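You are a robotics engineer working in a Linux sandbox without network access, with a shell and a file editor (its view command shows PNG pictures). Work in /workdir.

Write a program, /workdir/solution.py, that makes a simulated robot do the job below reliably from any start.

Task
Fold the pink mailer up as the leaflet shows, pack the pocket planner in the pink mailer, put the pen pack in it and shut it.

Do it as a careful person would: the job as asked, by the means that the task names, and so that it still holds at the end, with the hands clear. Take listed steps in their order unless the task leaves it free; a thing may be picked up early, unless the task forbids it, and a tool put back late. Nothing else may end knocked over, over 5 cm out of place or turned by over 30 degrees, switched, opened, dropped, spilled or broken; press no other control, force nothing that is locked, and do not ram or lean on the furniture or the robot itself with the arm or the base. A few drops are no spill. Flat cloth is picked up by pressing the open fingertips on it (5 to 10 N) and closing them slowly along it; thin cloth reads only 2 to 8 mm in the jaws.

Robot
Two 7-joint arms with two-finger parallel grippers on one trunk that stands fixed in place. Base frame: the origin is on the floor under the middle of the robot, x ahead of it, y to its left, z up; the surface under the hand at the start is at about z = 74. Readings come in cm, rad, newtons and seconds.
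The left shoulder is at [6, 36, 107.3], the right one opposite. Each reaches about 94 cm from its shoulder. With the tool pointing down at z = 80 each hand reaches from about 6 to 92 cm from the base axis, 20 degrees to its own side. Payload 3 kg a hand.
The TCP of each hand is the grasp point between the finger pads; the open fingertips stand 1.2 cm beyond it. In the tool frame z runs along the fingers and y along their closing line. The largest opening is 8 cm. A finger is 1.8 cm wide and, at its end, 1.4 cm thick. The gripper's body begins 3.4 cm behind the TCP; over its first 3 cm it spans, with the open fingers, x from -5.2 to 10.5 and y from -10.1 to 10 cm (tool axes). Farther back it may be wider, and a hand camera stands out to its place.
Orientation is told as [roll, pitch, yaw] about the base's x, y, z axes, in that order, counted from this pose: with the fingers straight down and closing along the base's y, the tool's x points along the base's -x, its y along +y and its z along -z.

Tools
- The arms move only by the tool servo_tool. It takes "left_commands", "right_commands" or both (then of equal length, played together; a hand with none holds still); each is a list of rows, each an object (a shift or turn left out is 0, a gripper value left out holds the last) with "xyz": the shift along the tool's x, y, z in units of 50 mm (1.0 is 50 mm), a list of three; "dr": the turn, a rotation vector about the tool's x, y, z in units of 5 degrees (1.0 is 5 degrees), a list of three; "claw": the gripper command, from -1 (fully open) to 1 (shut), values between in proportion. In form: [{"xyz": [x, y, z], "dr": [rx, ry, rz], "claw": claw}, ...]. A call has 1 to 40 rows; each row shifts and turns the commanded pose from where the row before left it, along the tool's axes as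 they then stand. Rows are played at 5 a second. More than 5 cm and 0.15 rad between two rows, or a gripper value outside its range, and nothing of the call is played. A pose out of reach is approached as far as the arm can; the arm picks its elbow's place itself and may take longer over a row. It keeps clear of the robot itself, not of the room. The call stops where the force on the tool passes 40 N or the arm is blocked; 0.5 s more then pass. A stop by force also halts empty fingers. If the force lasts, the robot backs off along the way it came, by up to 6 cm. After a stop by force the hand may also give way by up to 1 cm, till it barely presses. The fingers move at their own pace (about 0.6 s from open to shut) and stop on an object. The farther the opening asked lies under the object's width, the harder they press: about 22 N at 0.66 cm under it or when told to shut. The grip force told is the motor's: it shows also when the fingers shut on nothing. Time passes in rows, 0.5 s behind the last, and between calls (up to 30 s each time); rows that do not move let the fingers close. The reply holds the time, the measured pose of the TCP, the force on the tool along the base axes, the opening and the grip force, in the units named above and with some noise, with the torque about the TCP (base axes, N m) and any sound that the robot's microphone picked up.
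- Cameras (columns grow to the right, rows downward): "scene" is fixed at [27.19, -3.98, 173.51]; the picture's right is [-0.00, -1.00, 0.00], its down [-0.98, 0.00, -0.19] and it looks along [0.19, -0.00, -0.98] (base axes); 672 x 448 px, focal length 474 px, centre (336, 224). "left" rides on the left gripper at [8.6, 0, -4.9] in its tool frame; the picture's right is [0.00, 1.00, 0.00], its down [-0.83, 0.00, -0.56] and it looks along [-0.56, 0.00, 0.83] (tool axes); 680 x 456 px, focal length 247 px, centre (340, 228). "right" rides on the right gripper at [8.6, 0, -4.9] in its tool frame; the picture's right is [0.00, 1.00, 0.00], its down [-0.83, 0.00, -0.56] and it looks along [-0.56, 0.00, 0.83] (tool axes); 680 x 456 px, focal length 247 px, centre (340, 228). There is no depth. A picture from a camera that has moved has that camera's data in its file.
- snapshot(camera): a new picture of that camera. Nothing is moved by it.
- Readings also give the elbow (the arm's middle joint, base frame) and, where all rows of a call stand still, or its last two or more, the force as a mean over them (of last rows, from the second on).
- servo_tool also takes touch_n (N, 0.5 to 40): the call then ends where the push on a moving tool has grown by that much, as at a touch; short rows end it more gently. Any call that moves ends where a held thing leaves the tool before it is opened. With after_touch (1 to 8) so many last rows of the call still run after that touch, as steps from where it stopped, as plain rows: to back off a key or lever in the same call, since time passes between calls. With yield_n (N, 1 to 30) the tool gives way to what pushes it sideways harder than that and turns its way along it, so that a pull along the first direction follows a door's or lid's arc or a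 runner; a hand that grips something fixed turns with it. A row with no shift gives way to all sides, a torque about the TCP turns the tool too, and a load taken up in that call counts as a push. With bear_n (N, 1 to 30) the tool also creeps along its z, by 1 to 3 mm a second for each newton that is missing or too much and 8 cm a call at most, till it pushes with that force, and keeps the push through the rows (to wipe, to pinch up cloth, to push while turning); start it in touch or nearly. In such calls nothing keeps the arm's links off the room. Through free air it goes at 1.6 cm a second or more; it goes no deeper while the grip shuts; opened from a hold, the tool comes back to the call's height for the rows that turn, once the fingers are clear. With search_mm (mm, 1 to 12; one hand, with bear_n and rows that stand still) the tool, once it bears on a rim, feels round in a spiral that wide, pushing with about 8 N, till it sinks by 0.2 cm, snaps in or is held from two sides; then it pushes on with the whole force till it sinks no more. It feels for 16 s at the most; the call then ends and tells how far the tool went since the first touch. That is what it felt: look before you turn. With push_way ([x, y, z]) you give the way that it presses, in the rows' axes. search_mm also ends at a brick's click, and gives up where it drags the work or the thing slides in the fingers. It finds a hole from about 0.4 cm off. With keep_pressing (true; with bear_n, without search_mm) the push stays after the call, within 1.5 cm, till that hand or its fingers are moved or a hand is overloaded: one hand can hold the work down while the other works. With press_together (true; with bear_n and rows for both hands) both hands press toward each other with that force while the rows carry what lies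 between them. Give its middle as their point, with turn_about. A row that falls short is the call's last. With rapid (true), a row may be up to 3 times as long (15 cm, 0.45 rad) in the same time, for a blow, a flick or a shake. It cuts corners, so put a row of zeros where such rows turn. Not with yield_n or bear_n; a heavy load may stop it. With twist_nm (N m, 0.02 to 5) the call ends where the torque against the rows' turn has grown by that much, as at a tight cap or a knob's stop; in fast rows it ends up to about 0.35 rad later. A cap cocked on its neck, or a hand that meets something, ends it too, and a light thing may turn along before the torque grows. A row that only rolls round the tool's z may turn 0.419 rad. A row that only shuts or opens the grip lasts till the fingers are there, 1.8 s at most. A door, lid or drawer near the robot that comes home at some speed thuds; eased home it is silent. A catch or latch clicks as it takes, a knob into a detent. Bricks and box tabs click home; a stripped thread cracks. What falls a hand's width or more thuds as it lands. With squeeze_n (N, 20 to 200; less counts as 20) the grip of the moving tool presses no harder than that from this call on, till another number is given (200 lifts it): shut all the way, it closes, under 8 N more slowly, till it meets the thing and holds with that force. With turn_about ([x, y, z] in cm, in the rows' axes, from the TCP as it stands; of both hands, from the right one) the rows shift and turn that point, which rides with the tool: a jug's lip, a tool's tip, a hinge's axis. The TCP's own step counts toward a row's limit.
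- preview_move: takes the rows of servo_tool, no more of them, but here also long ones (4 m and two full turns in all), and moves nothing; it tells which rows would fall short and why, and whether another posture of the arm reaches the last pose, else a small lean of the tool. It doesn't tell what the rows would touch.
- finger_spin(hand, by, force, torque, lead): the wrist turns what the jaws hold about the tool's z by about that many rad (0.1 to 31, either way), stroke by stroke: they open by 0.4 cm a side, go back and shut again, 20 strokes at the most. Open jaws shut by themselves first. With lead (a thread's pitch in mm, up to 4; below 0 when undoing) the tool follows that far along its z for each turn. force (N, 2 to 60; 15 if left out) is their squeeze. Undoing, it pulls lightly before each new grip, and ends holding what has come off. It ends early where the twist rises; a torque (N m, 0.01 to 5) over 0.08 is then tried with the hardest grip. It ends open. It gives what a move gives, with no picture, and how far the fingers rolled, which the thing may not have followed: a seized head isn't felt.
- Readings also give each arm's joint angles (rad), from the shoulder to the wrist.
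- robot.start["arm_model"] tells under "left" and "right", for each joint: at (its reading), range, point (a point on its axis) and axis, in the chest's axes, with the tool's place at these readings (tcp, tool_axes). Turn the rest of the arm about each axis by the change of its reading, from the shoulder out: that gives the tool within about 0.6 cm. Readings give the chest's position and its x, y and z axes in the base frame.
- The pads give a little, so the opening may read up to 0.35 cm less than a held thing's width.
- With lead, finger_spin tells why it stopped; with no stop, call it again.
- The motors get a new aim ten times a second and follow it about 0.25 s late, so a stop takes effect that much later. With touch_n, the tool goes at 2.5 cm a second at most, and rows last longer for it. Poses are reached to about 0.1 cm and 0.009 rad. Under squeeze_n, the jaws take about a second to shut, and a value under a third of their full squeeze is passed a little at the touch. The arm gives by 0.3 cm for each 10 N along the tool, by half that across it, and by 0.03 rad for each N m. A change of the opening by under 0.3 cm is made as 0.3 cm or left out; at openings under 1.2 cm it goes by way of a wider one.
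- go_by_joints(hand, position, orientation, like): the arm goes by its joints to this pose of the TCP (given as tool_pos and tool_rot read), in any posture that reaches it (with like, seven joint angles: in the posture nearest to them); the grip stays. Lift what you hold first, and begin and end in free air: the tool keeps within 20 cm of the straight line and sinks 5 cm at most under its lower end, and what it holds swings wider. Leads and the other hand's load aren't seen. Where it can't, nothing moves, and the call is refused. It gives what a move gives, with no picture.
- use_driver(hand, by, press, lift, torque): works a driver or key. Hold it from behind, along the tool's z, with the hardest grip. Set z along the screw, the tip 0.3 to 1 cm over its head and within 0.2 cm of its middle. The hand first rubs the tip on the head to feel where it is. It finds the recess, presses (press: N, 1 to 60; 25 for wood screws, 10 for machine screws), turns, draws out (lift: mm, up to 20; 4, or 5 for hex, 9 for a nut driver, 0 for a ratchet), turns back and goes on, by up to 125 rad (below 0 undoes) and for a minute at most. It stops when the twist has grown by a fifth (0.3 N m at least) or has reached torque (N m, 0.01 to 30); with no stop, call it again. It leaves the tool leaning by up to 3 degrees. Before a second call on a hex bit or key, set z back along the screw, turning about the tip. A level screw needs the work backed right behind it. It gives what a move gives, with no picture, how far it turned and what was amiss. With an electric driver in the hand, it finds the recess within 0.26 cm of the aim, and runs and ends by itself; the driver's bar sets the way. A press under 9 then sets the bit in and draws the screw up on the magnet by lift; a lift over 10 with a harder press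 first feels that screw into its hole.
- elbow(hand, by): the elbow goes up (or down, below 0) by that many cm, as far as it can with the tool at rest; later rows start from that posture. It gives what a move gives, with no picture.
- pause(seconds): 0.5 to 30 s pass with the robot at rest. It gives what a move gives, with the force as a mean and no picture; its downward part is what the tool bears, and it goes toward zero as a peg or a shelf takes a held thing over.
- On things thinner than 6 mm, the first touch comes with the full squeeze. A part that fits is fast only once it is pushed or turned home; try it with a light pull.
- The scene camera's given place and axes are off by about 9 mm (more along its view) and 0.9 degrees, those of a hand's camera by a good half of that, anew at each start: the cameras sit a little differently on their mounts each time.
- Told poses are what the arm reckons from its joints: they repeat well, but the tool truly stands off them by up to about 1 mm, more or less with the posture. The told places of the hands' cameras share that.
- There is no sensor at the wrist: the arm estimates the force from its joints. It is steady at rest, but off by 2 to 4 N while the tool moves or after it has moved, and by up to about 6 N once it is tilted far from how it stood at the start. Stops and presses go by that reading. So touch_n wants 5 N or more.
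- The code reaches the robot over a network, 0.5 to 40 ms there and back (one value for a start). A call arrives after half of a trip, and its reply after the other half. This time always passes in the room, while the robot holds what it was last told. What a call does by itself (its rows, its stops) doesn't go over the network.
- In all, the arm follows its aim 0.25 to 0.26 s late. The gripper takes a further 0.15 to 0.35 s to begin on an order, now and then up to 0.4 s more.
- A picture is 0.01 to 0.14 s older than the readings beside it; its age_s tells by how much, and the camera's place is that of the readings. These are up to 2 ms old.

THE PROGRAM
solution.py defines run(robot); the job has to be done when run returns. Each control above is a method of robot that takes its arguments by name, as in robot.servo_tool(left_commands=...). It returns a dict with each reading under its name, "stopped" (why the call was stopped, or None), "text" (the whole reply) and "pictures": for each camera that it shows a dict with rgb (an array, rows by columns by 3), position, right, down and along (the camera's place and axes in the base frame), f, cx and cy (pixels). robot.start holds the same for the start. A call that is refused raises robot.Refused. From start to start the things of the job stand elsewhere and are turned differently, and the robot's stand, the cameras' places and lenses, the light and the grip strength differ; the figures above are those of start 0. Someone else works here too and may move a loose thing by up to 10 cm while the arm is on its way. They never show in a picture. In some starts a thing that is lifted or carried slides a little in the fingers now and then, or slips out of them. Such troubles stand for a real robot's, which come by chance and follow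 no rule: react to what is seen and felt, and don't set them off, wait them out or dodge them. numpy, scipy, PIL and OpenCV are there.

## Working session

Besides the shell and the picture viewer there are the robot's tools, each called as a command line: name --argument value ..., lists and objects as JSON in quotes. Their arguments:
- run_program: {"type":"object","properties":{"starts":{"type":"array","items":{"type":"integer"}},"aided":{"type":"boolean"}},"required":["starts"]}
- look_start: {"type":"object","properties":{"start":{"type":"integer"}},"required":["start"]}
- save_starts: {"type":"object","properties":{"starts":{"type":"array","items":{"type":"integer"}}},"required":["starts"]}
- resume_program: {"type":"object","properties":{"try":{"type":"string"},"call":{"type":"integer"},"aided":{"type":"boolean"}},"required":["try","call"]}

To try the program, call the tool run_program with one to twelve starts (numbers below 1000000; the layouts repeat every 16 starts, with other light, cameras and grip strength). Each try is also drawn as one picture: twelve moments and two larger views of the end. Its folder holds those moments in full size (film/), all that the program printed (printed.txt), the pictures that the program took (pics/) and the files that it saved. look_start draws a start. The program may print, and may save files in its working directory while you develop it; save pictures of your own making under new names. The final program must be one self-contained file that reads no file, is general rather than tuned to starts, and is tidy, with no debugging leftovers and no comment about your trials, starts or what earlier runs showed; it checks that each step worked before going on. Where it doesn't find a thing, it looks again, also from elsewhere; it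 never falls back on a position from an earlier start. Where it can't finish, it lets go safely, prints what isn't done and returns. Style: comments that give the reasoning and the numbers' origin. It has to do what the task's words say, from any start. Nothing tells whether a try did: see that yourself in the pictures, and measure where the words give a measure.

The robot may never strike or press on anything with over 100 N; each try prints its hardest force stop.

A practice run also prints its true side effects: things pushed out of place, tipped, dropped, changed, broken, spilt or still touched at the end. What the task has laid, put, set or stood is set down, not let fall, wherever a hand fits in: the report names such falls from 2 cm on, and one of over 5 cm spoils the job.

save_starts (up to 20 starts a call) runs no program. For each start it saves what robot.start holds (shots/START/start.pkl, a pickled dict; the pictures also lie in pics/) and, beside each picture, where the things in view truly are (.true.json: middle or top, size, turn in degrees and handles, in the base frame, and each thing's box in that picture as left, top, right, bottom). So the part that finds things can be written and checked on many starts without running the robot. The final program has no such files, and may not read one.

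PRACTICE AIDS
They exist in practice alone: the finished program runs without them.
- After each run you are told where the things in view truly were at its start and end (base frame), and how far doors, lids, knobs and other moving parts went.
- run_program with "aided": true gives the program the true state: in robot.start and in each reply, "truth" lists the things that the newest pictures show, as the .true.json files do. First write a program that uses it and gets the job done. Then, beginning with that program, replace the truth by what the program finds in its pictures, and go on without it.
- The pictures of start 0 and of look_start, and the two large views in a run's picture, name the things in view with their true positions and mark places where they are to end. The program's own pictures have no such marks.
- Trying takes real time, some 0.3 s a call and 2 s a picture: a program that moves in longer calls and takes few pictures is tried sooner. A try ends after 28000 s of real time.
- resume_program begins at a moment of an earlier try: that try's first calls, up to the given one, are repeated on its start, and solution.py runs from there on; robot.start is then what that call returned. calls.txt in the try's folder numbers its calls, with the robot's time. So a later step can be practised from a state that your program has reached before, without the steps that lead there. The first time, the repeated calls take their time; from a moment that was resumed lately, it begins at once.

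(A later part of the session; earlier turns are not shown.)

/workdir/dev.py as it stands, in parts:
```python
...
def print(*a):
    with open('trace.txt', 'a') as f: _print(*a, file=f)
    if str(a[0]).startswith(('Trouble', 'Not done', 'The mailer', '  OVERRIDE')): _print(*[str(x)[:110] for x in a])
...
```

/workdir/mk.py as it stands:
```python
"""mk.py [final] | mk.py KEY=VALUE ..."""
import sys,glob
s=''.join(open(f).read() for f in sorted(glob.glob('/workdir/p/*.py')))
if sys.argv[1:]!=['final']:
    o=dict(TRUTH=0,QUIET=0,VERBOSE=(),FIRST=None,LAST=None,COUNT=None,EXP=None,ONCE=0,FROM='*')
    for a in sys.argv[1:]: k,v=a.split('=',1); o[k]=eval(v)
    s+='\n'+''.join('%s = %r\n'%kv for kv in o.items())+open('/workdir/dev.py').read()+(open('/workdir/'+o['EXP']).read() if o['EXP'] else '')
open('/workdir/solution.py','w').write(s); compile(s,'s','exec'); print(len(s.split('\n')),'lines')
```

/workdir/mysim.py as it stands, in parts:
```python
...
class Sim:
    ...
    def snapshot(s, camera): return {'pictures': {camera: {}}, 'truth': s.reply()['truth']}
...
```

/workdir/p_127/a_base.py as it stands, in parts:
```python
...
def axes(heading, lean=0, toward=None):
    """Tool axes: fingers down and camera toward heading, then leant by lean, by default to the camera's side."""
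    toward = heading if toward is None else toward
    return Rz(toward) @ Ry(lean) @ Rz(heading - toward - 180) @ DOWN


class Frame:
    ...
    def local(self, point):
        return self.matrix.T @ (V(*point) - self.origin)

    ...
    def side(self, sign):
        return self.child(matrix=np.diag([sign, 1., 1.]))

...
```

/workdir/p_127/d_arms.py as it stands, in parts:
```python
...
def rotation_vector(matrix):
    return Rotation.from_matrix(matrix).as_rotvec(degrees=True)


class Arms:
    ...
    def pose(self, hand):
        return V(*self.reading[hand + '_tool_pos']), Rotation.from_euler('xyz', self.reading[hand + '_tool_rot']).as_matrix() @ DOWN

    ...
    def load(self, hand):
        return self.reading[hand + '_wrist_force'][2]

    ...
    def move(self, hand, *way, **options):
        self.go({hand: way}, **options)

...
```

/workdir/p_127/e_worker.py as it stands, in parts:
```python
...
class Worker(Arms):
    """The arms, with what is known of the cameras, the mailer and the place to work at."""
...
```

View /workdir/v/a.png

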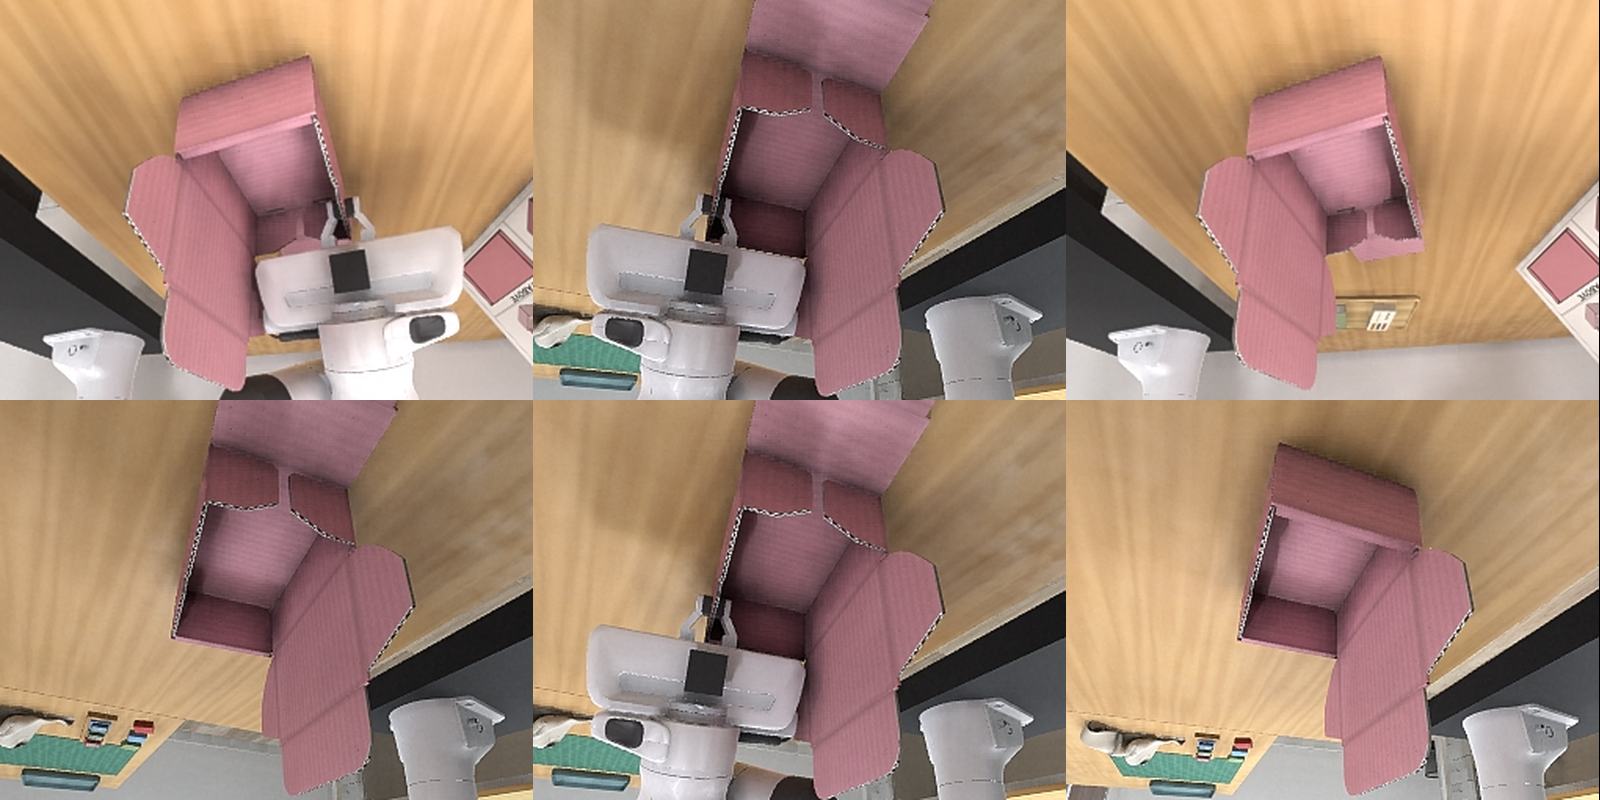

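resume_program --try "127_start640006" --call 289 --aided true

```text
start 640006: the program crashed; ended at 547 s after 1 calls; force stops 1, the hardest at 40 N; side effects: order box front is still touched; order box lid is still touched; order box left dust is still touched; order box left side is still touched; order box left inner is still touched; order box left roll is still touched; picture: runs/129_start640006/film.png
truly, at the start (base frame, cm): pink mailer middle [53.4, 13.2, 74.1], turned -13.0 degrees; pocket planner middle [44.6, -28.0, 75.2], turned -99.0 degrees; pink mailer inside top [53.5, 13.6, 74.3], turned -13.0 degrees; pen pack middle [54.2, -29.8, 75.2], turned -104.0 degrees; order tray middle [49.3, -28.9, 74.5], turned -101.0 degrees; pink mailer lid middle [57.1, 29.4, 74.1], turned to -0.0 degrees (shut 90.0, open 0.0); pink mailer right lid wing middle [66.7, 27.2, 74.1], turned to 0.0 degrees (shut 90.0, open 0.0); pink mailer tuck flap middle [58.9, 37.0, 74.1], turned to -0.0 degrees (shut 90.0, open 0.0); pink mailer back wall middle [55.3, 21.4, 74.1], turned to -0.0 degrees (shut 90.0, open 0.0); pink mailer right back ear middle [65.8, 18.8, 74.1], turned to 0.0 degrees (shut 90.0, open 0.0); pink mailer left lid wing middle [47.5, 31.7, 74.1], turned to 0.0 degrees (shut 90.0, open 0.0); pink mailer left back ear middle [44.7, 23.7, 74.1], turned to 0.0 degrees (shut 90.0, open 0.0); pink mailer right outer wall middle [64.9, 10.6, 74.1], turned to -0.0 degrees (shut 90.0, open 0.0); pink mailer right wall top middle [68.1, 9.8, 74.1], turned to 0.0 degrees (shut 90.0, open 0.0); pink mailer right inner wall middle [71.2, 9.1, 74.1], turned to 0.0 degrees (shut 90.0, open 0.0); pink mailer left outer wall middle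 [41.9, 15.9, 74.1], turned to -0.0 degrees (shut 90.0, open 0.0)
truly, at the end (base frame, cm): pink mailer middle [54.3, 15.2, 74.2], turned 99.0 degrees; pocket planner middle [44.6, -28.0, 75.2], turned -99.0 degrees; pink mailer left outer wall middle [55.7, 6.4, 77.1], turned to 89.6 degrees (shut 90.0, open 0.0); pink mailer left front ear middle [58.6, 7.2, 77.0], turned to 89.5 degrees (shut 90.0, open 0.0); pink mailer front wall middle [59.6, 16.0, 77.2], turned to 89.9 degrees (shut 90.0, open 0.0); pink mailer right wall top middle [52.9, 23.5, 80.2], turned to 91.3 degrees (shut 90.0, open 0.0); pink mailer right outer wall middle [52.9, 23.9, 77.3], turned to 89.5 degrees (shut 90.0, open 0.0); pink mailer back wall middle [48.9, 14.3, 77.2], turned to 89.3 degrees (shut 90.0, open 0.0); pink mailer lid middle [48.8, 14.2, 85.4], turned to -0.6 degrees (shut 90.0, open 0.0); pink mailer right lid wing middle [47.2, 23.9, 85.6], turned to 0.3 degrees (shut 90.0, open 0.0); pink mailer tuck flap middle [48.6, 14.1, 93.2], turned to 0.2 degrees (shut 90.0, open 0.0); mailer leaflet middle [90.1, 4.2, 87.3], turned -101.0 degrees; order tray middle [49.3, -28.9, 74.5], turned -101.0 degrees
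truly, parts that move: pink mailer lid turns from 90 (shut) to 0 (open) degrees: -0 at the start, -0.7 to 1.8 on the way, -0.6 at the end; pink mailer right lid wing turns from 90 (shut) to 0 (open) degrees: 0 at the start, 0 to 0.4 on the way, 0.3 at the end; pink mailer tuck flap turns from 90 (shut) to 0 (open) degrees: -0 at the start, -0 to 0.3 on the way, 0.2 at the end; pink mailer back wall turns from 90 (shut) to 0 (open) degrees: -0 at the start, -0 to 146 on the way, 89.3 at the end; pink mailer right back ear turns from 90 (shut) to 0 (open) degrees: 0 at the start, -22.2 to 156.7 on the way, 89.5 at the end; pink mailer left lid wing turns from 90 (shut) to 0 (open) degrees: 0 at the start, -0.4 to 0.1 on the way, -0.4 at the end; pink mailer left back ear turns from 90 (shut) to 0 (open) degrees: 0 at the start, -22.2 to 159 on the way, 89.5 at the end; pink mailer right outer wall turns from 90 (shut) to 0 (open) degrees: -0 at the start, -1.4 to 90.5 on the way, 89.5 at the end
_torque: [0.18, 0.28, 0.17]
right_finger_gap: 0.96
right_grip_force: 2.4
right_joint angles: [-0.065, 1.089, 0.901, 1.695, -1.056, 0.915, -2.009]
right_elbow: [36.69, -31.51, 117.38]
right joints allow a turn about the tool's z of: [5.061, -1.571]
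chest position: [-0.03, -0.01, 107.3]
chest axes: [[1.0, 0.0, 0.0002], [0.0, 1.0, 0.0001], [-0.0002, -0.0001, 1.0]]
stops so far: 1, the hardest at 40 N
Traceback (most recent call last):
  File "solution.py", line 6, in run
    print(np.round(r['right_tool_pos'],2), r['right_finger_gap'], r['right_wrist_force'], r['left_finger_gap'])
                   ~^^^^^^^^^^^^^^^^^^
KeyError: 'right_tool_pos'
```

```bash
cd /workdir && cat > solution.py <<'E'
import numpy as np
def run(robot):
    r=robot.start
    print(np.round(r['right_tool_pos'],2), r['right_finger_gap'], r['right_wrist_force'], r['left_finger_gap'], r['left_wrist_force'], r['stopped'])
    T={}
    for h in ('left','right','scene'):
        r=robot.snapshot(camera=h)
        T.update({t['name']:t for t in r['truth']})
    print([(t['name'][12:], round(t['now'])) for t in T.values() if 'now' in t], [(t['centre'],t['yaw'],t['tilt']) for t in T.values() if t['name']=='pink mailer'])
E
```

```text
(no output)
```

resume_program --try "127_start640006" --call 289 --aided true

```text
start 640006: the program ran to its end; ended at 547 s after 3 calls; force stops 0; side effects: order box front is still touched; order box lid is still touched; order box left dust is still touched; order box left side is still touched; order box left inner is still touched; order box left roll is still touched; picture: runs/130_start640006/film.png
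truly, at the start (base frame, cm): pink mailer middle [53.4, 13.2, 74.1], turned -13.0 degrees; pocket planner middle [44.6, -28.0, 75.2], turned -99.0 degrees; pink mailer inside top [53.5, 13.6, 74.3], turned -13.0 degrees; pen pack middle [54.2, -29.8, 75.2], turned -104.0 degrees; order tray middle [49.3, -28.9, 74.5], turned -101.0 degrees; pink mailer lid middle [57.1, 29.4, 74.1], turned to -0.0 degrees (shut 90.0, open 0.0); pink mailer right lid wing middle [66.7, 27.2, 74.1], turned to 0.0 degrees (shut 90.0, open 0.0); pink mailer tuck flap middle [58.9, 37.0, 74.1], turned to -0.0 degrees (shut 90.0, open 0.0); pink mailer back wall middle [55.3, 21.4, 74.1], turned to -0.0 degrees (shut 90.0, open 0.0); pink mailer right back ear middle [65.8, 18.8, 74.1], turned to 0.0 degrees (shut 90.0, open 0.0); pink mailer left lid wing middle [47.5, 31.7, 74.1], turned to 0.0 degrees (shut 90.0, open 0.0); pink mailer left back ear middle [44.7, 23.7, 74.1], turned to 0.0 degrees (shut 90.0, open 0.0); pink mailer right outer wall middle [64.9, 10.6, 74.1], turned to -0.0 degrees (shut 90.0, open 0.0); pink mailer right wall top middle [68.1, 9.8, 74.1], turned to 0.0 degrees (shut 90.0, open 0.0); pink mailer right inner wall middle [71.2, 9.1, 74.1], turned to 0.0 degrees (shut 90.0, open 0.0); pink mailer left outer wall middle [41.9, 15.9, 74.1], turned to -0.0 degrees (shut 90.0, open 0.0)
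truly, at the end (base frame, cm): pink mailer middle [54.3, 15.2, 74.2], turned 99.0 degrees; pocket planner middle [44.6, -28.0, 75.2], turned -99.0 degrees; pink mailer left outer wall middle [55.7, 6.4, 77.1], turned to 89.6 degrees (shut 90.0, open 0.0); pink mailer left front ear middle [58.6, 7.2, 77.0], turned to 89.5 degrees (shut 90.0, open 0.0); pink mailer front wall middle [59.6, 16.0, 77.2], turned to 89.9 degrees (shut 90.0, open 0.0); pink mailer right wall top middle [52.9, 23.5, 80.2], turned to 91.3 degrees (shut 90.0, open 0.0); pink mailer right outer wall middle [52.9, 23.9, 77.3], turned to 89.5 degrees (shut 90.0, open 0.0); pink mailer back wall middle [48.9, 14.3, 77.2], turned to 89.3 degrees (shut 90.0, open 0.0); pink mailer lid middle [48.8, 14.2, 85.4], turned to -0.6 degrees (shut 90.0, open 0.0); pink mailer right lid wing middle [47.2, 23.9, 85.6], turned to 0.3 degrees (shut 90.0, open 0.0); pink mailer tuck flap middle [48.6, 14.1, 93.2], turned to 0.2 degrees (shut 90.0, open 0.0); mailer leaflet middle [90.1, 4.2, 87.3], turned -101.0 degrees; order tray middle [49.3, -28.9, 74.5], turned -101.0 degrees
truly, parts that move: pink mailer lid turns from 90 (shut) to 0 (open) degrees: -0 at the start, -0.6 to -0 on the way, -0.6 at the end; pink mailer right lid wing turns from 90 (shut) to 0 (open) degrees: 0 at the start, 0 to 0.3 on the way, 0.3 at the end; pink mailer tuck flap turns from 90 (shut) to 0 (open) degrees: -0 at the start, -0 to 0.2 on the way, 0.2 at the end; pink mailer back wall turns from 90 (shut) to 0 (open) degrees: -0 at the start, -0 to 89.3 on the way, 89.3 at the end; pink mailer right back ear turns from 90 (shut) to 0 (open) degrees: 0 at the start, 0 to 0 on the way, 0 at the end; pink mailer left lid wing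 turns from 90 (shut) to 0 (open) degrees: 0 at the start, 0 to 0 on the way, 0 at the end; pink mailer left back ear turns from 90 (shut) to 0 (open) degrees: 0 at the start, 0 to 0 on the way, 0 at the end; pink mailer right outer wall turns from 90 (shut) to 0 (open) degrees: -0 at the start, -0 to 89.5 on the way, 89.5 at the end
[55.5   6.72 76.77] 0.96 [-1.9, 1.5, 15.1] 0.26 [1.5, -4.2, -7.1] None
[('left outer wall', 90), ('left inner wall', 92), ('left front ear', 90), ('left wall top', 89), ('front wall', 90), ('right wall top', 91), ('right outer wall', 90), ('back wall', 89), ('lid', -1), ('right lid wing', 0), ('tuck flap', 0)] [([54.3, 15.2, 74.2], 99.0, 1)]
```

```bash
cd /workdir && cat p/*.py > solution.py && cat >> solution.py <<'E'
import pickle
def run(robot):
    if 'arm_model' not in robot.start: robot.start['arm_model'] = pickle.load(open('/workdir/shots/1/start.pkl', 'rb'))['arm_model']
    bot = Worker(robot); bot.state = dict(x=54.3, y=15.2, yaw=99); hand = 'right'; side = bot.side(hand)
    def at(x, height, gap=None): return side((x, 0, height), axes(-90), gap)
    def work(*way, **options):
        bot.move(hand, *way, loose=True, **options); r = bot.reading
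        print(side.local(bot.tip(hand)).round(2), np.round(r['right_wrist_force']), r['right_finger_gap'], np.round(r['left_wrist_force']), bot.clicks, (r['stopped'] or '')[:40], [l for l in r['text'].split('\n') if 'reach' in l or 'short' in l])
    middle = SIDE - ROLL / 2
    place, tool = bot.pose(hand); bot.aim[hand] = place - V(0, 0, .6), tool
    print(rotation_vector(at(middle, 1)[1].T @ tool))
    work(at(middle, 2.3, 2.3), step=.4)
    for low in (.7, .5, .3, .1):
        print(low)
        work(at(8.3, 2.2, 1.5), at(middle, 2.2, .9), step=.15, hold=4)
        work(at(middle, low), step=.3, hold=5)
        work(at(middle, low, 1.6), hold=3)
        work(at(middle, low - .1), hold=3)
        work(at(middle, 2.3, 2.3), step=.4)
        if bot.clicks >= 2: break
E
```

```text
(no output)
```

resume_program --try "127_start640006" --call 289

```text
start 640006: the program ran to its end; ended at 590 s after 21 calls; force stops 0; side effects: order box front is still touched; picture: runs/131_start640006/film.png
truly, at the start (base frame, cm): pink mailer middle [53.4, 13.2, 74.1], turned -13.0 degrees; pocket planner middle [44.6, -28.0, 75.2], turned -99.0 degrees; pink mailer inside top [53.5, 13.6, 74.3], turned -13.0 degrees; pen pack middle [54.2, -29.8, 75.2], turned -104.0 degrees; order tray middle [49.3, -28.9, 74.5], turned -101.0 degrees; pink mailer lid middle [57.1, 29.4, 74.1], turned to -0.0 degrees (shut 90.0, open 0.0); pink mailer right lid wing middle [66.7, 27.2, 74.1], turned to 0.0 degrees (shut 90.0, open 0.0); pink mailer tuck flap middle [58.9, 37.0, 74.1], turned to -0.0 degrees (shut 90.0, open 0.0); pink mailer back wall middle [55.3, 21.4, 74.1], turned to -0.0 degrees (shut 90.0, open 0.0); pink mailer right back ear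 middle [65.8, 18.8, 74.1], turned to 0.0 degrees (shut 90.0, open 0.0); pink mailer left lid wing middle [47.5, 31.7, 74.1], turned to 0.0 degrees (shut 90.0, open 0.0); pink mailer left back ear middle [44.7, 23.7, 74.1], turned to 0.0 degrees (shut 90.0, open 0.0); pink mailer right outer wall middle [64.9, 10.6, 74.1], turned to -0.0 degrees (shut 90.0, open 0.0); pink mailer right wall top middle [68.1, 9.8, 74.1], turned to 0.0 degrees (shut 90.0, open 0.0); pink mailer right inner wall middle [71.2, 9.1, 74.1], turned to 0.0 degrees (shut 90.0, open 0.0); pink mailer left outer wall middle [41.9, 15.9, 74.1], turned to -0.0 degrees (shut 90.0, open 0.0)
truly, at the end (base frame, cm): pink mailer middle [54.3, 15.4, 74.3], turned 99.0 degrees; pocket planner middle [44.6, -28.0, 75.2], turned -99.0 degrees; pink mailer left outer wall middle [55.6, 6.6, 77.1], turned to 89.5 degrees (shut 90.0, open 0.0); pink mailer left inner wall middle [55.5, 7.3, 77.1], turned to 85.9 degrees (shut 90.0, open 0.0); pink mailer left wall top middle [55.6, 6.9, 80.1], turned to 93.4 degrees (shut 90.0, open 0.0); pink mailer left front ear middle [58.5, 7.4, 77.0], turned to 89.5 degrees (shut 90.0, open 0.0); pink mailer front wall middle [59.6, 16.2, 77.2], turned to 90.1 degrees (shut 90.0, open 0.0); pink mailer right wall top middle [53.0, 23.7, 80.4], turned to 91.1 degrees (shut 90.0, open 0.0); pink mailer right outer wall middle [53.0, 24.1, 77.4], turned to 89.5 degrees (shut 90.0, open 0.0); pink mailer back wall middle [48.9, 14.6, 77.3], turned to 89.6 degrees (shut 90.0, open 0.0); pink mailer lid middle [48.8, 14.4, 85.5], turned to -0.6 degrees (shut 90.0, open 0.0); pink mailer right lid wing middle [47.4, 24.2, 85.7], turned to 0.3 degrees (shut 90.0, open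 0.0); pink mailer tuck flap middle [48.7, 14.3, 93.3], turned to 0.2 degrees (shut 90.0, open 0.0); mailer leaflet middle [90.1, 4.2, 87.3], turned -101.0 degrees; order tray middle [49.3, -28.9, 74.5], turned -101.0 degrees
truly, parts that move: pink mailer lid turns from 90 (shut) to 0 (open) degrees: -0 at the start, -0.6 to -0 on the way, -0.6 at the end; pink mailer right lid wing turns from 90 (shut) to 0 (open) degrees: 0 at the start, 0 to 0.3 on the way, 0.3 at the end; pink mailer tuck flap turns from 90 (shut) to 0 (open) degrees: -0 at the start, -0 to 0.2 on the way, 0.2 at the end; pink mailer back wall turns from 90 (shut) to 0 (open) degrees: -0 at the start, -0 to 89.6 on the way, 89.6 at the end; pink mailer right back ear turns from 90 (shut) to 0 (open) degrees: 0 at the start, 0 to 0 on the way, 0 at the end; pink mailer left lid wing turns from 90 (shut) to 0 (open) degrees: 0 at the start, 0 to 0 on the way, 0 at the end; pink mailer left back ear turns from 90 (shut) to 0 (open) degrees: 0 at the start, 0 to 0 on the way, 0 at the end; pink mailer right outer wall turns from 90 (shut) to 0 (open) degrees: -0 at the start, -0 to 89.5 on the way, 89.5 at the end
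[0.40069724 0.11589156 0.37127381]
[8.78 0.01 2.1 ] [ 0.  0. -0.] 2.26 [-0. -1. -4.] 0  []
0.7
[8.58 0.03 2.05] [1. 2. 1.] 0.9 [ 1. -4. -5.] 0  []
[ 8.51 -0.03  1.91] [-5. -2. 29.] 0.9 [ 2. -3. -7.] 0  []
[ 8.47 -0.06  1.96] [ 0. -0. -0.] 1.62 [-0.  0. -4.] 0  []
[ 8.54 -0.09  1.53] [-3. -0. 23.] 1.62 [ 0.  0. -5.] 0  []
[8.79 0.01 2.13] [-1. -1. -1.] 2.32 [-1. -0. -2.] 0  []
0.5
[8.56 0.02 2.07] [ 0.  2. -0.] 0.96 [ 0. -3. -3.] 0  []
[ 8.53 -0.02  1.52] [-4. -2. 23.] 0.96 [ 2. -2. -4.] 0  []
[ 8.46 -0.04  1.58] [ 0. -0.  0.] 1.57 [ 1.  2. -2.] 0  []
[ 8.49 -0.07  1.52] [-5. -0. 25.] 1.57 [ 2.  2. -2.] 0  []
[8.78 0.07 2.17] [-0. -0.  0.] 2.26 [ 1.  1. -1.] 0  []
0.3
[8.58 0.02 2.13] [-0.  3.  1.] 0.9 [ 0. -3. -2.] 0  []
[ 8.49 -0.04  1.99] [-8. -5. 36.] 0.9 [ 2. -2. -5.] 0  []
[ 8.42 -0.05  2.04] [ 0. -0.  1.] 1.62 [ 2. -0. -3.] 0  []
[ 8.44 -0.06  1.51] [-3. -2. 31.] 1.62 [ 3. -1. -4.] 0  []
[8.78 0.01 2.18] [ 0. -1.  1.] 2.32 [ 2. -1. -4.] 0  []
0.1
[8.62 0.02 2.14] [ 0.  5. -0.] 0.96 [ 2. -4. -3.] 0  []
[ 8.53 -0.02  1.5 ] [-5. -4. 32.] 0.96 [ 2. -3. -4.] 0  []
[ 8.43 -0.01  1.55] [-1.  0.  0.] 1.57 [ 1.  0. -4.] 0  []
[ 8.43 -0.05  1.5 ] [-6. -0. 32.] 1.57 [ 2.  0. -4.] 0  []
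[8.79 0.01 2.12] [-0. -1.  0.] 2.26 [ 0.  0. -2.] 0  []
```

```bash
cd /workdir && python mk.py final && cmp solution.py solution_127.py && echo same && python -c "
for n in (5004,90013,123454,700015,8188,33341,456798,20015): print(n, n%16)"
```

```text
1507 lines
same
5004 12
90013 13
123454 14
700015 15
8188 12
33341 13
456798 14
20015 15
```

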